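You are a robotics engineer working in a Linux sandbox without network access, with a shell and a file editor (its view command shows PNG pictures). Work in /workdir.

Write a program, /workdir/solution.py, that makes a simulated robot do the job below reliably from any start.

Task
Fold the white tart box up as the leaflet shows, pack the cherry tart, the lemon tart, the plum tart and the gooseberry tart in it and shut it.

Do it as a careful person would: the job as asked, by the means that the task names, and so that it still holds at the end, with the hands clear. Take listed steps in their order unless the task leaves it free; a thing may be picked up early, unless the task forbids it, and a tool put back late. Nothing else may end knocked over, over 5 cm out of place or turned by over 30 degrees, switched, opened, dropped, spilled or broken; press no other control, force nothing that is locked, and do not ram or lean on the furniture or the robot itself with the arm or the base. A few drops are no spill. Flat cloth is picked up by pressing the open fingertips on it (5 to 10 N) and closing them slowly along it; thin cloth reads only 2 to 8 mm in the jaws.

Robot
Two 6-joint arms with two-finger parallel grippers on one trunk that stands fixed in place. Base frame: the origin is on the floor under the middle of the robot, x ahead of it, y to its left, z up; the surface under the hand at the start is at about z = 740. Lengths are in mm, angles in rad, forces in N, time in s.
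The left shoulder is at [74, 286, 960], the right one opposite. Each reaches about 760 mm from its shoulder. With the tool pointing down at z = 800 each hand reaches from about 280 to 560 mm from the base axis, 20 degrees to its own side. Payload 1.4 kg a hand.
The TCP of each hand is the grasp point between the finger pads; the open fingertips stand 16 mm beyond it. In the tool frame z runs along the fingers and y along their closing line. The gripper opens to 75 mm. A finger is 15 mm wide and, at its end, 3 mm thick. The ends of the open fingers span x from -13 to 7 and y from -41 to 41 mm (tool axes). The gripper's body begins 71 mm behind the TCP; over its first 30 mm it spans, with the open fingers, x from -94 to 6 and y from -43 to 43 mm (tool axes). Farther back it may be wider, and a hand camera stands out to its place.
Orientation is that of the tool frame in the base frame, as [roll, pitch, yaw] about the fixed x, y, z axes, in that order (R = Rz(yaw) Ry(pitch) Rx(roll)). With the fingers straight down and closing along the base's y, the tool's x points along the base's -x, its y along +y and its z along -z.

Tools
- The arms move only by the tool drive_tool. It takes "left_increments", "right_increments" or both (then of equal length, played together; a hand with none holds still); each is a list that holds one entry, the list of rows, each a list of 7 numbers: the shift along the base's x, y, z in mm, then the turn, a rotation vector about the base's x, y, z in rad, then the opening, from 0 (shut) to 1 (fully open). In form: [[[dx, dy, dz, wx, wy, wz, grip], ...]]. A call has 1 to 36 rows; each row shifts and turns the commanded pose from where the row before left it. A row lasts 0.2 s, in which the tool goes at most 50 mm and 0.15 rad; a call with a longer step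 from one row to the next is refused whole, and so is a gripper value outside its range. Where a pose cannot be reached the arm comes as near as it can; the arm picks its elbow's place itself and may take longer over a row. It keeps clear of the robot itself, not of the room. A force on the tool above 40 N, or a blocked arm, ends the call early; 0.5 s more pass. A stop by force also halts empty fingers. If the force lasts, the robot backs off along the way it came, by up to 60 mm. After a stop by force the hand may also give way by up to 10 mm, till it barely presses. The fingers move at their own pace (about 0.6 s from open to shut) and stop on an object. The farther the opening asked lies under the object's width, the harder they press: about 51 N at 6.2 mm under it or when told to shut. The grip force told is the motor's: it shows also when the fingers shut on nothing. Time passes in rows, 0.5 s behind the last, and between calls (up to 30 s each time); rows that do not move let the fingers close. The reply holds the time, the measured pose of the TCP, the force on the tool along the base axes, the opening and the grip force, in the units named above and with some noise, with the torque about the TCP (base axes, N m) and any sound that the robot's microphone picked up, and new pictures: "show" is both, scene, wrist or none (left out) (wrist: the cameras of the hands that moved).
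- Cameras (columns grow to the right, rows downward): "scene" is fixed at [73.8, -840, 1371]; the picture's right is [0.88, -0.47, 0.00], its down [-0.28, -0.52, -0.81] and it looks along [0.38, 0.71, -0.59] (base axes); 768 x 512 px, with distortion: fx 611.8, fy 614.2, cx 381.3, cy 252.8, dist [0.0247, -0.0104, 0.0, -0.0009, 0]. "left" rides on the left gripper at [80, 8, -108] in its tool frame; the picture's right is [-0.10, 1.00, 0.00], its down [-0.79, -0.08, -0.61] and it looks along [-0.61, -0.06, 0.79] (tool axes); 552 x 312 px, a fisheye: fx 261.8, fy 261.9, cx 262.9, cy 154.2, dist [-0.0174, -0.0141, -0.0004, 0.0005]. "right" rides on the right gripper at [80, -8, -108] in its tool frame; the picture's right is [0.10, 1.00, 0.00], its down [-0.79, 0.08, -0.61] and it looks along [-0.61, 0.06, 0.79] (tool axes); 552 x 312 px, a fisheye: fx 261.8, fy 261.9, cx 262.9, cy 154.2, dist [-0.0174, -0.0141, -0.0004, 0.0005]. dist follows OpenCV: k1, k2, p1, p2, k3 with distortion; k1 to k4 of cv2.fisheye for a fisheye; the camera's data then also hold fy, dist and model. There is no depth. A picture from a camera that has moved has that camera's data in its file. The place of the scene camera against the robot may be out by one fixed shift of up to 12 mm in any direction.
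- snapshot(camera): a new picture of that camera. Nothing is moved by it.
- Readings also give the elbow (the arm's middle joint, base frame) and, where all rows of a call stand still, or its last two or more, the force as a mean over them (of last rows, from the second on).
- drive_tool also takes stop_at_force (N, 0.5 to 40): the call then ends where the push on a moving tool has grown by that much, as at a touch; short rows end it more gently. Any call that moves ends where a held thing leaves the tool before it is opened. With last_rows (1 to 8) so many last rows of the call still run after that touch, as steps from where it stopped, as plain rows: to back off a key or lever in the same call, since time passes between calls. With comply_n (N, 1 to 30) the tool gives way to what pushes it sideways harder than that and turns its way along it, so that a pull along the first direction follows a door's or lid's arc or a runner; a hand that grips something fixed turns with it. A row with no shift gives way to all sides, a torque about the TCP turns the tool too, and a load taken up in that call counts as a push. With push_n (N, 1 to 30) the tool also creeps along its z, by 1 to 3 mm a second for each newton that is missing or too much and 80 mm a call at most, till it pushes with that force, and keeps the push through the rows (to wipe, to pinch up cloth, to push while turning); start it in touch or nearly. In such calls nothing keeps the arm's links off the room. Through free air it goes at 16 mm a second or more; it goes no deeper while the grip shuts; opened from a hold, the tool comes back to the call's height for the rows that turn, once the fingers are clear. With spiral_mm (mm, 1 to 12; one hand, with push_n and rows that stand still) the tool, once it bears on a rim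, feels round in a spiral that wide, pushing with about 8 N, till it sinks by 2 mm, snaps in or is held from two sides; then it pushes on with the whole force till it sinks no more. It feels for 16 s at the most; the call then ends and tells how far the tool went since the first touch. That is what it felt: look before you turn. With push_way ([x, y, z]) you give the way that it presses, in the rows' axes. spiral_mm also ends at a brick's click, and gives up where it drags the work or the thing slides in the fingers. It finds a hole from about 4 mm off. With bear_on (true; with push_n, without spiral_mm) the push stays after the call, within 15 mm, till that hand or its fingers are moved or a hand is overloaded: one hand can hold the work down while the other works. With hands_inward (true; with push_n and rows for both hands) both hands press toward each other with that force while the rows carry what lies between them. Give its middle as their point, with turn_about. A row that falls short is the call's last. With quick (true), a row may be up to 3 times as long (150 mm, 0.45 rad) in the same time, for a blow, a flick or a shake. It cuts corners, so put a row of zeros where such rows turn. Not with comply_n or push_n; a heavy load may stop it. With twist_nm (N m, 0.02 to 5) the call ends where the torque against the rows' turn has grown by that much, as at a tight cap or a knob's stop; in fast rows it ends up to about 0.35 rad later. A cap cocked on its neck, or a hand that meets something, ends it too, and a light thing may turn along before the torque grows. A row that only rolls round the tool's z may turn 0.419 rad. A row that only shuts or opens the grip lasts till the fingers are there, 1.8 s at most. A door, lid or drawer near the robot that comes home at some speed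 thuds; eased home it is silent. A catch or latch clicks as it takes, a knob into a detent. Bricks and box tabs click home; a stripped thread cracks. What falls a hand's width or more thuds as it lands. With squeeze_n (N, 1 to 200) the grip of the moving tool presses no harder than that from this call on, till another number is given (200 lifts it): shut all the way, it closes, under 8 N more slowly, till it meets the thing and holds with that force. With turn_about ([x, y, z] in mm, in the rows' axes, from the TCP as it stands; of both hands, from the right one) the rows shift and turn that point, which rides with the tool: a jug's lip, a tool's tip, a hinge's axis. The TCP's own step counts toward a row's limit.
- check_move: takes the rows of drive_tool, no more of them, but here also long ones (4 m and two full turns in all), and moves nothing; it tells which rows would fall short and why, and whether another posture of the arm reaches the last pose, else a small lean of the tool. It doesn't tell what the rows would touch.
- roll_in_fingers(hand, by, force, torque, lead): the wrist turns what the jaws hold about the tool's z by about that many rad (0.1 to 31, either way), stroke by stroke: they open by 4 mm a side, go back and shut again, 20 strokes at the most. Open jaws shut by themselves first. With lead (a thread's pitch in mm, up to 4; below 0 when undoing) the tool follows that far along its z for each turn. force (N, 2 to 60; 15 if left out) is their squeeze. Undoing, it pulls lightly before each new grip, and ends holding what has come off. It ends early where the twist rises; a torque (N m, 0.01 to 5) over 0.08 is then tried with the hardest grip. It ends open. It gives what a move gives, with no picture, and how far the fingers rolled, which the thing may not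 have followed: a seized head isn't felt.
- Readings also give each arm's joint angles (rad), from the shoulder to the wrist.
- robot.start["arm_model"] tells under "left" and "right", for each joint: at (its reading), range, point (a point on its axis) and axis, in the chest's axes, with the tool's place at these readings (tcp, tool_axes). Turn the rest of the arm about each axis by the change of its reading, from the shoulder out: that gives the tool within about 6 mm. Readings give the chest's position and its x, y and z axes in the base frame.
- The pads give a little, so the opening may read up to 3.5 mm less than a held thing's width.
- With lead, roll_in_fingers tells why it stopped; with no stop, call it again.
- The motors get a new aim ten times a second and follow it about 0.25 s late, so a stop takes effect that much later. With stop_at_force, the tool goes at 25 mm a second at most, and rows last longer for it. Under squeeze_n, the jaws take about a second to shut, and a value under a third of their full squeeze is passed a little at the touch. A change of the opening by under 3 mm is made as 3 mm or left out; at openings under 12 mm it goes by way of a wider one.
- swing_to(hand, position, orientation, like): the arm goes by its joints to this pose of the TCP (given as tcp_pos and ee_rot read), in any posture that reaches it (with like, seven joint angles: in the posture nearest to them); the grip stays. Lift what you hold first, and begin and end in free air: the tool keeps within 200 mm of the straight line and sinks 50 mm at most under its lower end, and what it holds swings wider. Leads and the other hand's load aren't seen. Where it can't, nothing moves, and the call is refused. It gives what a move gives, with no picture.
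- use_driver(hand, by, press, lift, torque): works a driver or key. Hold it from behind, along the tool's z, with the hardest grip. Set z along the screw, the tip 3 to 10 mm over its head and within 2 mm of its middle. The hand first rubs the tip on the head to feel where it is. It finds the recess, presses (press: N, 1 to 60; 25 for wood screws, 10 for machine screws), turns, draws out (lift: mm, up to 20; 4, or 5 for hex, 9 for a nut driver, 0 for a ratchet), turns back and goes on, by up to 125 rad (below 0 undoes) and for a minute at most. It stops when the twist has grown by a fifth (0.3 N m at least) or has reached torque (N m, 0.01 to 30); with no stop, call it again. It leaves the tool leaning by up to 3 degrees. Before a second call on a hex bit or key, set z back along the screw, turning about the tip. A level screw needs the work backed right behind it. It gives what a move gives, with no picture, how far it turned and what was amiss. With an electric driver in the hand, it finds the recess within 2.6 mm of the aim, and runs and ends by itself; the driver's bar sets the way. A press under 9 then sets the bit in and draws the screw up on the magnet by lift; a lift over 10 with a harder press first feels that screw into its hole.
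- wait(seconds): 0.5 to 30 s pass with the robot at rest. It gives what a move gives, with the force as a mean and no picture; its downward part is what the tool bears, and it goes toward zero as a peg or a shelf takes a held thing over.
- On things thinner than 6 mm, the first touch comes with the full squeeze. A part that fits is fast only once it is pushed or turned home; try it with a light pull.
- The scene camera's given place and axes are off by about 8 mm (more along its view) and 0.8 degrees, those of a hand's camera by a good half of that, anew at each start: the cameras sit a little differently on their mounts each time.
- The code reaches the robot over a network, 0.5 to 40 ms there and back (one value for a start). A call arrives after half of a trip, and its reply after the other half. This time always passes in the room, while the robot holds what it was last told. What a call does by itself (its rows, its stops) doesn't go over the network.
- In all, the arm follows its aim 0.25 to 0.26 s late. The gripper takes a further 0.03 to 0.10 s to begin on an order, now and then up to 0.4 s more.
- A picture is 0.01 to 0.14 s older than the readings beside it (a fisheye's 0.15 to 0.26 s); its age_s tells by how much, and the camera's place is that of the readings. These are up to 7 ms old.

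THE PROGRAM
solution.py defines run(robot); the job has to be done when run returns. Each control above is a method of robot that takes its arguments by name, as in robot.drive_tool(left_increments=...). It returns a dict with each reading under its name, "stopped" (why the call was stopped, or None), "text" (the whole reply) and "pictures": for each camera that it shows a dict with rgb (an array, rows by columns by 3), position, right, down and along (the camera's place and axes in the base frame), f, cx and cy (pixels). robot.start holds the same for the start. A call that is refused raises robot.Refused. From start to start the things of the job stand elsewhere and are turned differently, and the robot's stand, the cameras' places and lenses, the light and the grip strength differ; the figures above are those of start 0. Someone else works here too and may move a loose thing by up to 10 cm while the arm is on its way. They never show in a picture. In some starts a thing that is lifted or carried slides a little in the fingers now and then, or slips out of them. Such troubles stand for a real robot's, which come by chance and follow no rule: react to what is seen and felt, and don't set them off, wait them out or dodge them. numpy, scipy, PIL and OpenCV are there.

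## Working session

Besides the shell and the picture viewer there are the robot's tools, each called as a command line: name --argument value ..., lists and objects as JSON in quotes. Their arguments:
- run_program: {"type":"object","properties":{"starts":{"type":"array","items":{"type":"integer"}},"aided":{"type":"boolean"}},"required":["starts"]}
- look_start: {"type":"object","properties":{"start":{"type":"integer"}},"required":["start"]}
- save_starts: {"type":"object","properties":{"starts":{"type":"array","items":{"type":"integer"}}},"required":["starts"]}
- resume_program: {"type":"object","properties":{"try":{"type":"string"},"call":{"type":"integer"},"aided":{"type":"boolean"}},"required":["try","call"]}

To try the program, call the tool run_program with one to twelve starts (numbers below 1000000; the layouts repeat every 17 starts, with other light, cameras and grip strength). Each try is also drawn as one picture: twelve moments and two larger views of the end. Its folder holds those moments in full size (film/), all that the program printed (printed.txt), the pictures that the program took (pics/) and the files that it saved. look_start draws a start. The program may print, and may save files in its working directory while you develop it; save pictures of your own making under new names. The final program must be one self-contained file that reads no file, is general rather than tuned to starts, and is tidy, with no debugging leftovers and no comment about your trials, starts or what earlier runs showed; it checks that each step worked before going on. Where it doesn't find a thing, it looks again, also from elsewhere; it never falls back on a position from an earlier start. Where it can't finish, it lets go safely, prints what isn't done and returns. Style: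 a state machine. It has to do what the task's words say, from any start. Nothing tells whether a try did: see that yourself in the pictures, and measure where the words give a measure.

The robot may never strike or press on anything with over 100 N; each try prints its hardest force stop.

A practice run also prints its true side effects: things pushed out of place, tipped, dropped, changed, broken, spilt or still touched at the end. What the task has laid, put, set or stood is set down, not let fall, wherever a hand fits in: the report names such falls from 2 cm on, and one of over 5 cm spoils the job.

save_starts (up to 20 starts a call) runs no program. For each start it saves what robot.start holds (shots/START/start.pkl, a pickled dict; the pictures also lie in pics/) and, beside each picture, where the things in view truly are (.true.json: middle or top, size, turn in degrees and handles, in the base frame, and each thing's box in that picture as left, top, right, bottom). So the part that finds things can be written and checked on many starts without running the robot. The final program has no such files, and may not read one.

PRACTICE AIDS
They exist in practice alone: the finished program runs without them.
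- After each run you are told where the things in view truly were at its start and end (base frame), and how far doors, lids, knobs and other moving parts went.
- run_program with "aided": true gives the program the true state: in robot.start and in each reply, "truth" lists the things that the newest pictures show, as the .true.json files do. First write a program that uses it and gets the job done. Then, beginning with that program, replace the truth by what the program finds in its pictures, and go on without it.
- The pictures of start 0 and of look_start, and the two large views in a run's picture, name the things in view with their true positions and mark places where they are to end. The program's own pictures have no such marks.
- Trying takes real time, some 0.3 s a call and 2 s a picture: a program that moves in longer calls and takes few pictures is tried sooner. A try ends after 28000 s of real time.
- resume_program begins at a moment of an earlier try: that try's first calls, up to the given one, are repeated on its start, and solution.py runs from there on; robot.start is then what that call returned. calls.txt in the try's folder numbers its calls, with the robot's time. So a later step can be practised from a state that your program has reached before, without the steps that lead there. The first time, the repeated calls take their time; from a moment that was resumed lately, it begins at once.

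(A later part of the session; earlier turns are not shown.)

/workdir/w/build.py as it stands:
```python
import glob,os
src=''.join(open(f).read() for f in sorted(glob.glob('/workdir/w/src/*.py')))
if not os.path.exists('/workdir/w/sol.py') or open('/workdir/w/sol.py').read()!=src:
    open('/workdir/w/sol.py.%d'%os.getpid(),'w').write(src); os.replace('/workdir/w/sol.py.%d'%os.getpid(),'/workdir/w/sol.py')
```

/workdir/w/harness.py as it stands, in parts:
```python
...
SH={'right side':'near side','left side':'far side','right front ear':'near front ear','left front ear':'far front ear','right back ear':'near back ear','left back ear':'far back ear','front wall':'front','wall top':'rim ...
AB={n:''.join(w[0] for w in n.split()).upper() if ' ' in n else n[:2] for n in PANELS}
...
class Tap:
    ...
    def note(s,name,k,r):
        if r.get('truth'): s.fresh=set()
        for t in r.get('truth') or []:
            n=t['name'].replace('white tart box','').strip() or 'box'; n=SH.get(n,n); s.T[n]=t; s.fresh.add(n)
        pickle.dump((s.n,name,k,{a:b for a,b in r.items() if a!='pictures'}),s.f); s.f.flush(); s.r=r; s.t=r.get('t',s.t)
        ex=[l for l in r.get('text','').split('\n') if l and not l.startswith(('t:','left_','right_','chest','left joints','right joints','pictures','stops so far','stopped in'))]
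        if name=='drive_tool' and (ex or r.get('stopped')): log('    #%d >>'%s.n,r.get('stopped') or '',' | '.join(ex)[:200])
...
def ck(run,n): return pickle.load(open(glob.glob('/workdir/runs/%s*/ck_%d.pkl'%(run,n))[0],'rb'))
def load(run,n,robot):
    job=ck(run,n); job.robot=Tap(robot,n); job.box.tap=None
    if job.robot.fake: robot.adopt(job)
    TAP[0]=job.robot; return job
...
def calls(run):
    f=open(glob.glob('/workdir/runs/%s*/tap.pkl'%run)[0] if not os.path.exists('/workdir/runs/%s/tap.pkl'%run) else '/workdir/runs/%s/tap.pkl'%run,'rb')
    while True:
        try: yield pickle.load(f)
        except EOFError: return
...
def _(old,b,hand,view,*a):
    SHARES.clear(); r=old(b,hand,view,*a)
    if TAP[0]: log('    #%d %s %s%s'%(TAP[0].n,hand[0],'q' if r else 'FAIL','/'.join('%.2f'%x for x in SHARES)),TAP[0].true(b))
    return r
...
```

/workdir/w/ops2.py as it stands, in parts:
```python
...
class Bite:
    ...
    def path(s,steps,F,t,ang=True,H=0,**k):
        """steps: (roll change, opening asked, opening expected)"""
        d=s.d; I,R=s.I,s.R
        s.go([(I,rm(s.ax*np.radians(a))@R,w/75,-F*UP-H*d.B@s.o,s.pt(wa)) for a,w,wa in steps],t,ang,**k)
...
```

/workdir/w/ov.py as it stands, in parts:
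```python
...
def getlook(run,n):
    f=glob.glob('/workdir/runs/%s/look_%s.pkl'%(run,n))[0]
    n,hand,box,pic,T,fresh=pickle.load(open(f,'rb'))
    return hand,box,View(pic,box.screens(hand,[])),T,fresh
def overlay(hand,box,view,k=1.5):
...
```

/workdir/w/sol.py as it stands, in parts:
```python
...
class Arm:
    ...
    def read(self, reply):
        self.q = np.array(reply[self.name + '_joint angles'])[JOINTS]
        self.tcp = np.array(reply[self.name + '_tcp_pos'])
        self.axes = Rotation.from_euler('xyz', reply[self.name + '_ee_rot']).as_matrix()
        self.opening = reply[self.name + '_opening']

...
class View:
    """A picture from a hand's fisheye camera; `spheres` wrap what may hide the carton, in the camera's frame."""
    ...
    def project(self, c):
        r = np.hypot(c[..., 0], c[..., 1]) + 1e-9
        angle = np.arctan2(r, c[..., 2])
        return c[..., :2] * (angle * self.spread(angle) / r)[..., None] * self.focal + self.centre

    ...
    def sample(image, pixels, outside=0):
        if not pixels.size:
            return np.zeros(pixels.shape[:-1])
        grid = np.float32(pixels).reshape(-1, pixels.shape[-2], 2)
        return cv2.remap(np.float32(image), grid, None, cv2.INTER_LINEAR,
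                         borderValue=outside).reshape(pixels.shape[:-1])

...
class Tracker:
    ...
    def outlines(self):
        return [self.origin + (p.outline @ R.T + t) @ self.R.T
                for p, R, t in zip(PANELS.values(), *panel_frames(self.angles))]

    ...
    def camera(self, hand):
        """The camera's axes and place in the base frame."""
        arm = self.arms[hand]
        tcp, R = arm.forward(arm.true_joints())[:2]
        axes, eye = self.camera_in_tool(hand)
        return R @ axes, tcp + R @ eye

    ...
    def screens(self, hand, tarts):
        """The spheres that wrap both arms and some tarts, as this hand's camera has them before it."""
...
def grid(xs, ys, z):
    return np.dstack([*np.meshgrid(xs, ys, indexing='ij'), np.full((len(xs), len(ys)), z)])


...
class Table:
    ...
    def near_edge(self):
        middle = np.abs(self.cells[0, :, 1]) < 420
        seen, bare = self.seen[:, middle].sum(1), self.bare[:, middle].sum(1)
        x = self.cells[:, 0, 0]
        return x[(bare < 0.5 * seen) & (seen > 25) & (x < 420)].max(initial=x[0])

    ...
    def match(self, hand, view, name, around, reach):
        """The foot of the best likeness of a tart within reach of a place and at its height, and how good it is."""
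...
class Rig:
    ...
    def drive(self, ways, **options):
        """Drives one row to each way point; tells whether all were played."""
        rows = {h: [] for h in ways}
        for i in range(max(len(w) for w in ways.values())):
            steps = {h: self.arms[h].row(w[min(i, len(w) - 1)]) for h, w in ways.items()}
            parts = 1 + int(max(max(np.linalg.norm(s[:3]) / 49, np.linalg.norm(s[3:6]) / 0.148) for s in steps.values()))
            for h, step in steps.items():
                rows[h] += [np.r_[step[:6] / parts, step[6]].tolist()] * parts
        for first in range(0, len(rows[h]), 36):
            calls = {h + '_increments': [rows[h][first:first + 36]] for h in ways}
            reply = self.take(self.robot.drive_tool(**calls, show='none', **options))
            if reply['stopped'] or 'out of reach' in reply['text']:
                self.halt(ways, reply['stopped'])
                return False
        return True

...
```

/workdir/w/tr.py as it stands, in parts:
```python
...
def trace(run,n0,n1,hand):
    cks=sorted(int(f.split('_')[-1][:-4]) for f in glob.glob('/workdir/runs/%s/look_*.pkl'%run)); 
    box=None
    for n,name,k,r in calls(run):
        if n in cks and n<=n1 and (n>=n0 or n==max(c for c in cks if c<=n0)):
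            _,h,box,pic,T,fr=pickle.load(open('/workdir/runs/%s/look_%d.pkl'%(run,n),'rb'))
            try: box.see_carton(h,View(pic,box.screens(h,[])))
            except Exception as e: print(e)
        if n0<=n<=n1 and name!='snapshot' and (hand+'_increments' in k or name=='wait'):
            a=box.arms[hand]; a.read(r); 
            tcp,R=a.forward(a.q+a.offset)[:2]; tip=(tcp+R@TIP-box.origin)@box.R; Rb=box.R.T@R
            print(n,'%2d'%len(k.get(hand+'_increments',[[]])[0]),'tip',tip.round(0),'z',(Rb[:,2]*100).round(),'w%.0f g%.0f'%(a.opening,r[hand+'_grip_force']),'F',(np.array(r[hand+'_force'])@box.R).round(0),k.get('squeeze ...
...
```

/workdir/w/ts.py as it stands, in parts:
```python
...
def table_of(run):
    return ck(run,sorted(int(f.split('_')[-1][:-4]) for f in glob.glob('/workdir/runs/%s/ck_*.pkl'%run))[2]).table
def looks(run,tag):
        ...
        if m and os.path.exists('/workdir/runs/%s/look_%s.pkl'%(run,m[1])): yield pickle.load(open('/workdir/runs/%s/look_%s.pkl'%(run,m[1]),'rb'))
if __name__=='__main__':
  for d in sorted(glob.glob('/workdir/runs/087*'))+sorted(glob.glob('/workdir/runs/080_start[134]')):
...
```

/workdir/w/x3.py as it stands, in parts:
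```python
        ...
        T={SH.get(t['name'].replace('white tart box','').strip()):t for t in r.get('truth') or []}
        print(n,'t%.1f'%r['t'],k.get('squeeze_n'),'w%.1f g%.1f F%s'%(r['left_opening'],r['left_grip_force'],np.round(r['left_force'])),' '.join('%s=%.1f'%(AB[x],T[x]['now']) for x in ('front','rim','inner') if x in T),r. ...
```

```bash
cd /workdir/w; export OMP_NUM_THREADS=1 OPENBLAS_NUM_THREADS=1; cat > x4.py <<'E'
from harness import *
a=sys.argv[1:]; h=a[3]
for n,name,k,r in calls(a[0].replace('s','_start')):
    if int(a[1])<=n<=int(a[2]) and 't' in r:
        T={t['name'].replace('white tart box','').strip() or 'box':t for t in r.get('truth') or []}; T={SH.get(k_,k_):t for k_,t in T.items()}
        b=T.get('box')
        print(n,name[:5],len(k.get(h+'_increments',[[]])[0]),'t%.0f'%r['t'],np.round(r[h+'_tcp_pos']),'w%.0f g%.0f F%s'%(r[h+'_opening'],r[h+'_grip_force'],np.round(r[h+'_force'])),b and (np.round(b['centre']).tolist(),round(b['yaw']),b['tilt']),' '.join('%s=%.0f'%(AB[x],T[x]['now']) if x in AB else '%s%s'%(x[0],np.round(T[x]['centre']).tolist()) for x in [y.replace('_',' ') for y in a[4:]] if x in T),r.get('heard') or '',(r.get('stopped') or '')[:60])
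E
python x4.py 092s28 474 489 right near_wing far_wing lid back; grep -m1 goal ../runs/092_start28/log.txt; grep -m1 goal ../runs/092_start*/log.txt | cut -c9-100; ls ../runs/092_start28/film
```

```text
474 drive 2 t1098 [ 425. -235.  822.] w75 g0 F[1. 0. 0.] ([372.0, 5.0, 742.0], 176, 0) NW=0 FW=91 li=0 ba=-0  
476 drive 2 t1100 [ 422. -236.  864.] w75 g0 F[-1. -0. -1.] ([372.0, 5.0, 742.0], 176, 0) NW=0 FW=91 li=0 ba=-0  
477 drive 13 t1103 [ 266. -232.  870.] w75 g0 F[2. 0. 0.] ([372.0, 5.0, 742.0], 176, 0) NW=0 FW=91 li=0 ba=-0  
478 drive 4 t1104 [ 266. -231.  807.] w75 g0 F[ 0. -1.  0.] ([372.0, 5.0, 742.0], 176, 0) NW=0 FW=91 li=0 ba=-0  
480 drive 1 t1105 [ 263. -235.  806.] w75 g0 F[-0.  1.  0.] ([372.0, 5.0, 742.0], 176, 0) NW=0 FW=91 li=0 ba=-0  
481 drive 2 t1106 [ 262. -235.  769.] w75 g0 F[ 0. -1.  0.] ([372.0, 5.0, 742.0], 176, 0) NW=0 FW=91 li=0 ba=-0  
482 drive 1 t1106 [ 259. -234.  766.] w75 g0 F[ 1. -1.  1.] ([372.0, 5.0, 742.0], 176, 0) NW=0 FW=91 li=0 ba=-0  
483 drive 1 t1107 [ 263. -231.  767.] w75 g0 F[-0.  0.  0.] ([372.0, 5.0, 742.0], 176, 0) NW=0 FW=91 li=0 ba=-0  
484 drive 1 t1108 [ 260. -234.  767.] w75 g0 F[ 1. -0.  0.] ([372.0, 5.0, 742.0], 176, 0) NW=0 FW=91 li=0 ba=-0  
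485 drive 13 t1111 [ 258. -218.  732.] w75 g0 F[-0.  0.  1.] ([250.0, -128.0, 531.0], -96, 73) NW=0 FW=83 li=-2 ba=-2  
486 drive 16 t1115 [ 282. -212.  752.] w58 g0 F[-4.  1. 14.] ([347.0, -129.0, 4.0], -101, 0)  thud 
487 drive 23 t1120 [ 263. -234.  833.] w74 g0 F[ 1.  1. -1.] ([347.0, -129.0, 4.0], -101, 0)   
488 drive 3 t1121 [ 262. -241.  804.] w74 g0 F[-1.  0. -1.] ([347.0, -129.0, 4.0], -101, 0)   
    goal [380.   5. 740.] edge 302.0 in way []
092_start18/log.txt:    goal [380.  20. 740.] edge 206.0 in way ['cherry']
092_start21/log.txt:    goal [380.   5. 740.] edge 260.0 in way ['plum', 'gooseberry']
092_start26/log.txt:    goal [380.   5. 740.] edge 170.0 in way ['plum']
092_start28/log.txt:    goal [380.   5. 740.] edge 302.0 in way []
092_start31/log.txt:    goal [380.   5. 740.] edge 206.0 in way ['plum']
092_start37/log.txt:    goal [380.   5. 740.] edge 212.0 in way ['gooseberry']
092_start39/log.txt:    goal [380.   5. 740.] edge 254.0 in way ['plum']
092_start41/log.txt:    goal [380.   5. 740.] edge 260.0 in way ['plum']
092_start44/log.txt:    goal [380. -10. 740.] edge 260.0 in way []
092_start46/log.txt:    goal [380.   5. 740.] edge 254.0 in way ['plum', 'gooseberry']
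092_start48/log.txt:    goal [380.   5. 740.] edge 206.0 in way ['plum']
092_start50/log.txt:    goal [380.   5. 740.] edge 170.0 in way ['plum']
00_0s.png
01_35s.png
02_60s.png
03_101s.png
04_155s.png
05_229s.png
06_324s.png
07_490s.png
08_618s.png
09_886s.png
10_1035s.png
11_1169s.png
```

```bash
cd /workdir/w; export OMP_NUM_THREADS=1 OPENBLAS_NUM_THREADS=1; cat > x5.py <<'E'
from ov import *
hand,box,view,T,fr=getlook('092_start28',479); im=overlay(hand,box,view)
axes,eye=box.camera(hand)
for x in (290,302,314,326):
    p=(view.project((np.array([vec(x,y,TABLE) for y in range(-420,100,10)])-eye)@axes)+.5)*1.5
    cv2.polylines(im,[np.int32(p)],False,(0,0,255) if x==302 else (255,0,0),1)
f=cv2.imread('/workdir/runs/092_start28/film/10_1035s.png'); f=cv2.resize(f,(int(f.shape[1]*im.shape[0]/f.shape[0]),im.shape[0]))
cv2.imwrite('m.png',np.hstack([im,f])); print(box.origin,box.yaw)
E
python x5.py
```

```text
[381.    7.1 739.7] -3.0841736667075867
```

View /workdir/w/m.png

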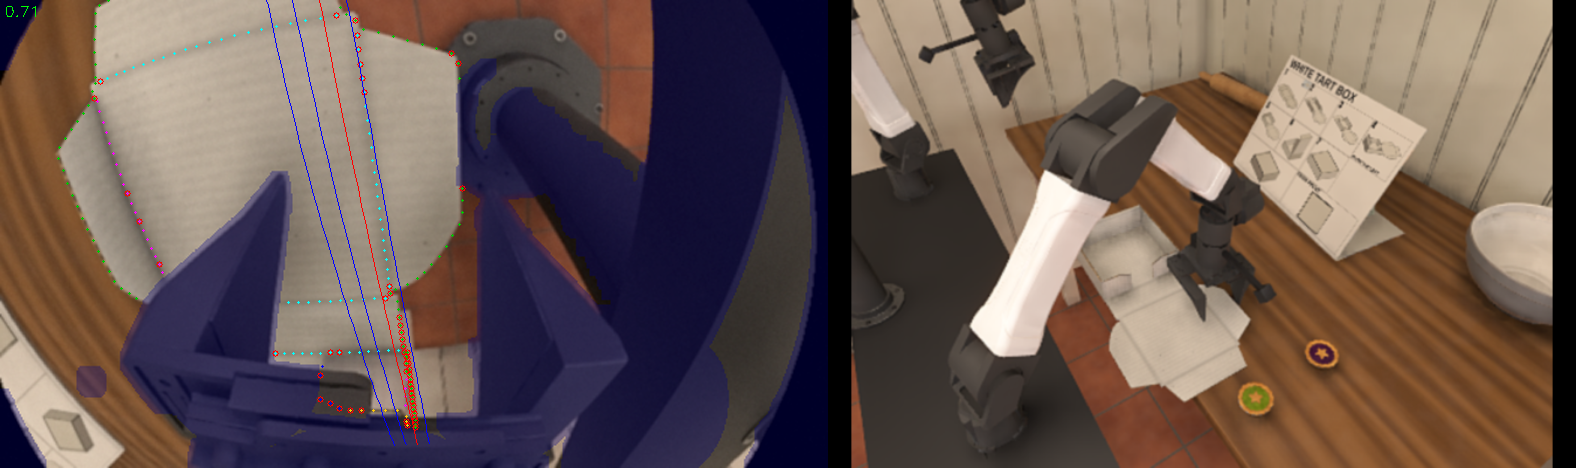

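```bash
cd /workdir/w; export OMP_NUM_THREADS=1 OPENBLAS_NUM_THREADS=1; cat > x6.py <<'E'
from ts import *
def first_looks(run):
    ns=sorted(int(f.split('_')[-1][:-4]) for f in glob.glob('/workdir/runs/%s/ck_*.pkl'%run))
    for n in sorted(int(f.split('_')[-1][:-4]) for f in glob.glob('/workdir/runs/%s/look_*.pkl'%run)):
        if n<=ns[1]: yield pickle.load(open('/workdir/runs/%s/look_%d.pkl'%(run,n),'rb'))
if __name__=='__main__':
    run=sys.argv[1].replace('s','_start'); ims=[]; final=ck(run,sorted(int(f.split('_')[-1][:-4]) for f in glob.glob('/workdir/runs/%s/ck_*.pkl'%run))[1])
    for n,hand,box,pic,T,fr in first_looks(run):
        v=View(pic,box.screens(hand,[])); axes,eye=box.camera(hand)
        g=grid(np.arange(170,470,2.),np.arange(660,-661,-2.),TABLE); p=np.float32(v.project((g-eye)@axes))
        im=cv2.remap(v.rgb[:,:,::-1].copy(),p,None,cv2.INTER_LINEAR)[::-1].copy()
        for x in (250,300,350): im[149-(x-170)//2,::6]=(0,255,0)
        cv2.putText(im,'%d %s %s'%(n,hand[0],eye.round()),(4,14),0,0.45,(0,255,255)); ims.append(im)
    ims=ims[-8:]
    cv2.imwrite('m.png',np.vstack([np.hstack(ims[i:i+2]) for i in range(0,len(ims)-1,2)]))
    tb=final.table; m=np.abs(tb.cells[0,:,1])<420; print([(int(x),int(b),int(s)) for x,b,s in zip(tb.cells[:,0,0],tb.bare[:,m].sum(1),tb.seen[:,m].sum(1)) if 260<x<360])
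E
python x6.py 092s28
```

```text
[(266, 64, 139), (272, 54, 139), (278, 64, 139), (284, 93, 139), (290, 100, 139), (296, 70, 139), (302, 67, 139), (308, 77, 111), (314, 71, 92), (320, 81, 88), (326, 86, 86), (332, 71, 71), (338, 61, 61), (344, 61, 61), (350, 60, 60), (356, 52, 52)]
```

View /workdir/w/m.png

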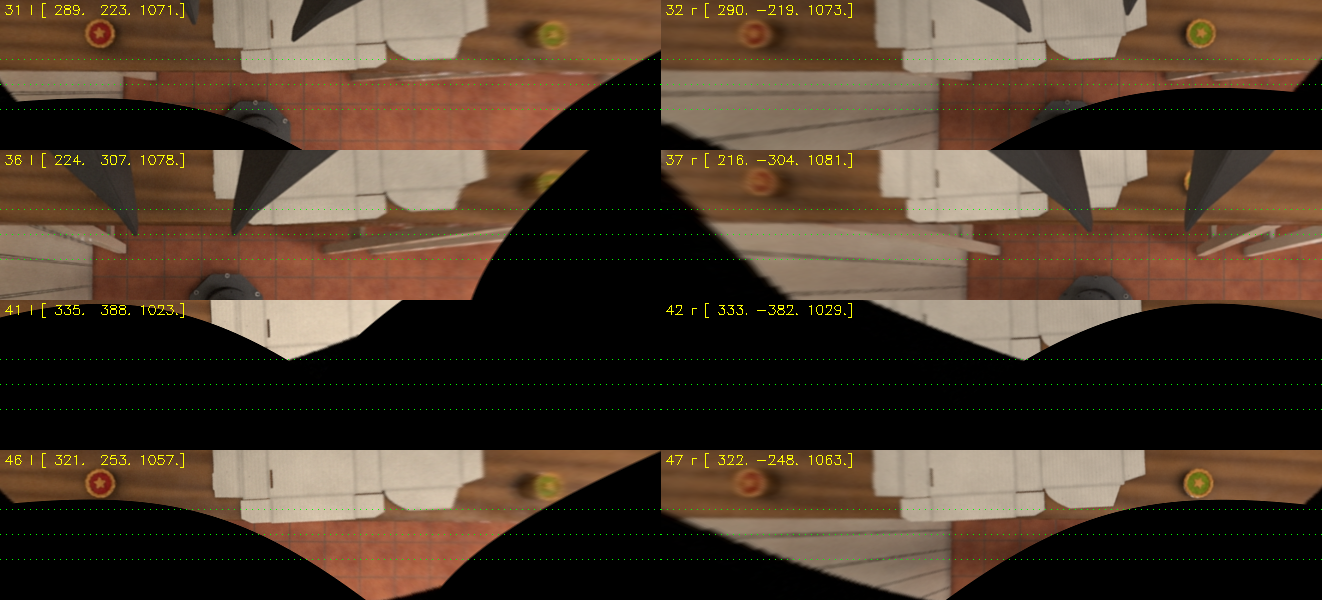

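```bash
cd /workdir/w; export OMP_NUM_THREADS=1 OPENBLAS_NUM_THREADS=1; cat > x7.py <<'E'
from x6 import *
from multiprocessing import Pool
def one(run):
    L=list(first_looks(run)); tb=table_of(run); old=tb.near_edge(); J=np.zeros((2,len(tb.cells)-2)); per=[]
    for n,hand,box,pic,T,fr in L[6:]:
        view=View(pic,box.screens(hand,[])); tb.box=box
        pixels,tint=tb.pixels(hand,view,tb.cells),tb.tint(hand,view)
        clear=view.sample(view.hidden,pixels,1)<0.1
        red,yellow=(view.sample(cv2.blur(tint[...,k],(3,3)),pixels) for k in (0,1))
        carton=np.zeros(clear.shape,np.uint8)
        for outline in box.outlines(): cv2.fillConvexPoly(carton,np.int32((outline-tb.cells[0,0])[:,1::-1]/CELL+0.5),1)
        clear&=cv2.dilate(carton,np.ones((7,7)))==0
        wood=clear&(np.abs(red-0.8*yellow)<0.2)&(red+yellow>-0.4)
        both=wood[2:]&clear[:-2]
        jump=np.hypot(red[2:]-red[:-2],yellow[2:]-yellow[:-2])>0.1
        j=np.array([(jump&both).sum(1),both.sum(1)]); J+=j
        s=(j[0]/(j[1]+25))[:42]; per.append('%d:%.2f'%(tb.cells[1+s.argmax(),0,0],s.max()))
    s=(J[0]/(J[1]+60))[:42]; k=s.argmax(); rest=np.r_[s[:max(k-3,0)],0],np.r_[s[k+4:],0]
    b=T['box']; d=L[-1][2].origin[0]-b['centre'][0]
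    return '%2d %s old %d new %d s %.2f others %.2f %.2f d%+.0f true~%d | %s'%(int(run.split('start')[1])%17,run[9:],old,tb.cells[1+k,0,0],s[k],rest[0].max(),rest[1].max(),d,tb.cells[1+k,0,0]-d,' '.join(per[:4]))
if __name__=='__main__':
    with Pool(2) as p: print('\n'.join(sorted(p.map(one,[os.path.basename(d) for d in glob.glob('/workdir/runs/087*')+glob.glob('/workdir/runs/092*')]))))
E
python x7.py
```

```text
 0 17 old 170 new 176 s 0.29 others 0.00 0.13 d-6 true~181 | 176:0.46 344:0.14 176:0.51 398:0.12
 1 18 old 206 new 212 s 0.78 others 0.19 0.09 d-6 true~217 | 224:0.72 212:0.77 212:0.75 212:0.72
 2 19 old 212 new 218 s 0.78 others 0.13 0.10 d-2 true~219 | 230:0.76 218:0.77 224:0.84 218:0.80
 3 20 old 212 new 212 s 0.72 others 0.09 0.15 d-1 true~212 | 230:0.40 218:0.79 212:0.70 218:0.73
 3 37 old 212 new 212 s 0.74 others 0.14 0.12 d-3 true~214 | 218:0.35 212:0.75 212:0.73 218:0.72
 4 21 old 260 new 278 s 0.71 others 0.27 0.16 d+8 true~269 | 278:0.69 278:0.87 266:0.75 272:0.87
 5 22 old 260 new 260 s 0.72 others 0.25 0.21 d+2 true~258 | 260:0.49 254:0.70 254:0.65 260:0.78
 5 39 old 254 new 260 s 0.72 others 0.33 0.27 d+2 true~257 | 272:0.53 260:0.63 260:0.76 260:0.71
 6 23 old 170 new 176 s 0.88 others 0.00 0.09 d+3 true~172 | 176:0.67 176:0.77 176:0.84 176:0.86
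 7 24 old 260 new 266 s 0.76 others 0.41 0.10 d+7 true~258 | 278:0.83 272:0.89 272:0.86 266:0.86
 7 41 old 260 new 266 s 0.80 others 0.55 0.11 d+3 true~262 | 278:0.84 272:0.86 266:0.84 266:0.88
 8 25 old 170 new 176 s 0.18 others 0.00 0.08 d-4 true~179 | 176:0.16 236:0.11 176:0.42 194:0.10
 9 26 old 170 new 176 s 0.66 others 0.00 0.26 d+13 true~163 | 200:0.62 176:0.58 176:0.56 176:0.74
10 27 old 272 new 302 s 0.74 others 0.33 0.11 d-10 true~311 | 302:0.69 302:0.62 302:0.66 302:0.72
10 44 old 260 new 302 s 0.70 others 0.33 0.15 d-10 true~312 | 302:0.67 302:0.64 296:0.62 296:0.64
11 28 old 302 new 326 s 0.84 others 0.33 0.14 d+7 true~319 | 326:0.80 326:0.85 320:0.80 320:0.82
12 29 old 254 new 266 s 0.83 others 0.40 0.06 d-6 true~272 | 272:0.73 266:0.85 260:0.78 266:0.86
12 46 old 254 new 266 s 0.86 others 0.35 0.04 d-5 true~271 | 272:0.82 266:0.85 260:0.81 260:0.87
13 30 old 170 new 176 s 0.65 others 0.00 0.15 d-0 true~176 | 176:0.50 176:0.79 176:0.73 176:0.42
14 31 old 206 new 212 s 0.79 others 0.17 0.07 d-7 true~219 | 212:0.75 218:0.82 218:0.76 212:0.81
14 48 old 206 new 218 s 0.64 others 0.12 0.07 d-6 true~223 | 212:0.63 218:0.71 218:0.66 200:0.57
15 32 old 170 new 176 s 0.59 others 0.00 0.09 d-1 true~176 | 332:0.14 176:0.73 182:0.69 176:0.40
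16 33 old 170 new 176 s 0.69 others 0.00 0.11 d+2 true~173 | 176:0.51 176:0.79 176:0.77 176:0.45
16 50 old 170 new 176 s 0.72 others 0.00 0.12 d+2 true~173 | 176:0.57 176:0.79 176:0.81 176:0.48
```

```bash
cd /workdir/w; export OMP_NUM_THREADS=1 OPENBLAS_NUM_THREADS=1; awk '/^#769/{p=1} p' ../runs/092_start44/log.txt | grep -v " q0" | cut -c1-170 | head -24; python - <<'E'
from ts import *
ims=[]
for run,n0,n1 in (('092_start21',846,884),('092_start31',779,817)):
    tb=table_of(run); best=[]
    for n in range(n0+1,n1+1):
        f='/workdir/runs/%s/look_%d.pkl'%(run,n)
        if not os.path.exists(f): continue
        n,hand,box,pic,T,fr=pickle.load(open(f,'rb')); t=T['plum tart']
        if hand=='left': continue
        v=View(pic,box.screens(hand,[])); tb.box=box; c=vec(*t['centre'][:2],TABLE); foot,s=tb.match(hand,v,'plum',c,60); p=tb.pixels(hand,v,c+18*Z)
        print(run,n,t['centre'],t['tilt'],'plum tart' in fr,p.round(),'%.2f'%s)
        if 0<p[0]<552 and 0<p[1]<312: ims.append(cv2.resize(cv2.getRectSubPix(v.rgb[:,:,::-1].copy(),(80,80),tuple(map(float,p))),None,fx=2,fy=2))
cv2.imwrite('m.png',np.hstack(ims[:10]))
E
```

```text
#769 t1596 pack the tarts
    room 17 (plum,right,-22,5,75) (plum,right,45,5,64)
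    #776 spot_tart  c(388 255)d(-24 +17) p(412 -438)d(+4 +11) L(352 14)d(-12 +11)in(-30 24 z12) G(409 -49)d(-14 +14)in(32 -39 z12)
    #781 spot_tart  c(388 255)d(-24 +17) p(413 -439)d(+4 +10) L(352 14)d(-12 +11)in(-30 24 z12) G(409 -49)d(-14 +14)in(32 -39 z12)
    grip [-3.  0.  0.] w45.5
    #811 count_packed  c(388 255)d(-24 +17) L(351 12)d(-13 +9)in(-30 24 z12) P(346 -51)d(-13 +10)in(-32 -40 z12) G(409 -49)d(-14 +14)in(32 -39 z12)
#811 t1657 pack the tarts
    room 18 (cherry,left,-8,5,75) (cherry,left,-135,5,64)
    #815 spot_tart  c(390 257)d(-22 +19) L(351 12)d(-13 +9)in(-30 24 z12) P(346 -51)d(-13 +10)in(-32 -40 z12) G(409 -49)d(-14 +14)in(32 -39 z12)
    #820 spot_tart  c(390 256)d(-22 +18) L(351 12)d(-13 +9)in(-30 24 z12) P(346 -51)d(-13 +10)in(-32 -40 z12) G(409 -49)d(-14 +14)in(32 -39 z12)
    #831 l FAIL0.49 (393 -23 y-3) d(-14 +13 +2.7) NFE=90/84
    grip [-3.  0.  0.] w43.3
    #846 count_packed  c(426 20)d(-11 +16)in(42 29 z12) L(355 14)d(-10 +11)in(-30 24 z12) P(351 -49)d(-8 +13)in(-33 -41 z12) G(414 -47)d(-9 +16)in(31 -39 z12)
#846 t1700 pack the tarts
    room 18 (cherry,left,-150,5,64) (cherry,left,-135,5,64)
    #850 spot_tart  L(355 14)d(-10 +11)in(-30 24 z12) P(351 -49)d(-8 +13)in(-33 -41 z12) G(414 -47)d(-9 +16)in(31 -39 z12)
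    UPSET in spot_tart < _ < <lambda> < move_tart
#851 t1707 find the tarts
    #855 count_packed  c(425 20)d(-12 +16)in(42 29 z12) L(354 14)d(-11 +11)in(-30 24 z12) P(350 -49)d(-9 +13)in(-33 -41 z12) G(413 -48)d(-10 +15)in(31 -39 z12)
#855 t1712 pack the tarts
    room 18 (cherry,left,-150,5,64) (cherry,left,-135,5,64)
    #859 spot_tart  L(354 14)d(-11 +11)in(-30 24 z12) P(350 -49)d(-9 +13)in(-33 -41 z12) G(413 -48)d(-10 +15)in(31 -39 z12)
    UPSET in spot_tart < _ < <lambda> < move_tart
#860 t1719 find the tarts
092_start21 851 [566.0, -464.0, 750.0] 180 True [137. 142.] 0.00
092_start21 856 [566.0, -464.0, 750.0] 180 True [240. 294.] 0.00
092_start21 861 [566.0, -464.0, 750.0] 180 True [263.  83.] 0.00
092_start21 866 [566.0, -464.0, 750.0] 180 True [161. 140.] 0.00
092_start21 871 [566.0, -464.0, 750.0] 180 True [328. 193.] 0.00
092_start21 876 [566.0, -464.0, 750.0] 180 True [171.  58.] 0.00
092_start21 881 [566.0, -464.0, 750.0] 180 True [169. 127.] 0.00
092_start31 784 [285.0, -524.0, 750.0] 180 True [58. 21.] 0.00
092_start31 789 [285.0, -524.0, 750.0] 180 True [134. 157.] 0.04
092_start31 794 [285.0, -524.0, 750.0] 180 True [122. -92.] 0.00
092_start31 799 [285.0, -524.0, 750.0] 180 True [87.  7.] 0.00
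092_start31 804 [285.0, -524.0, 750.0] 180 True [184.  54.] 0.01
092_start31 809 [285.0, -524.0, 750.0] 180 True [ 25. -57.] 0.00
092_start31 814 [285.0, -524.0, 750.0] 180 True [115. -56.] 0.00
```

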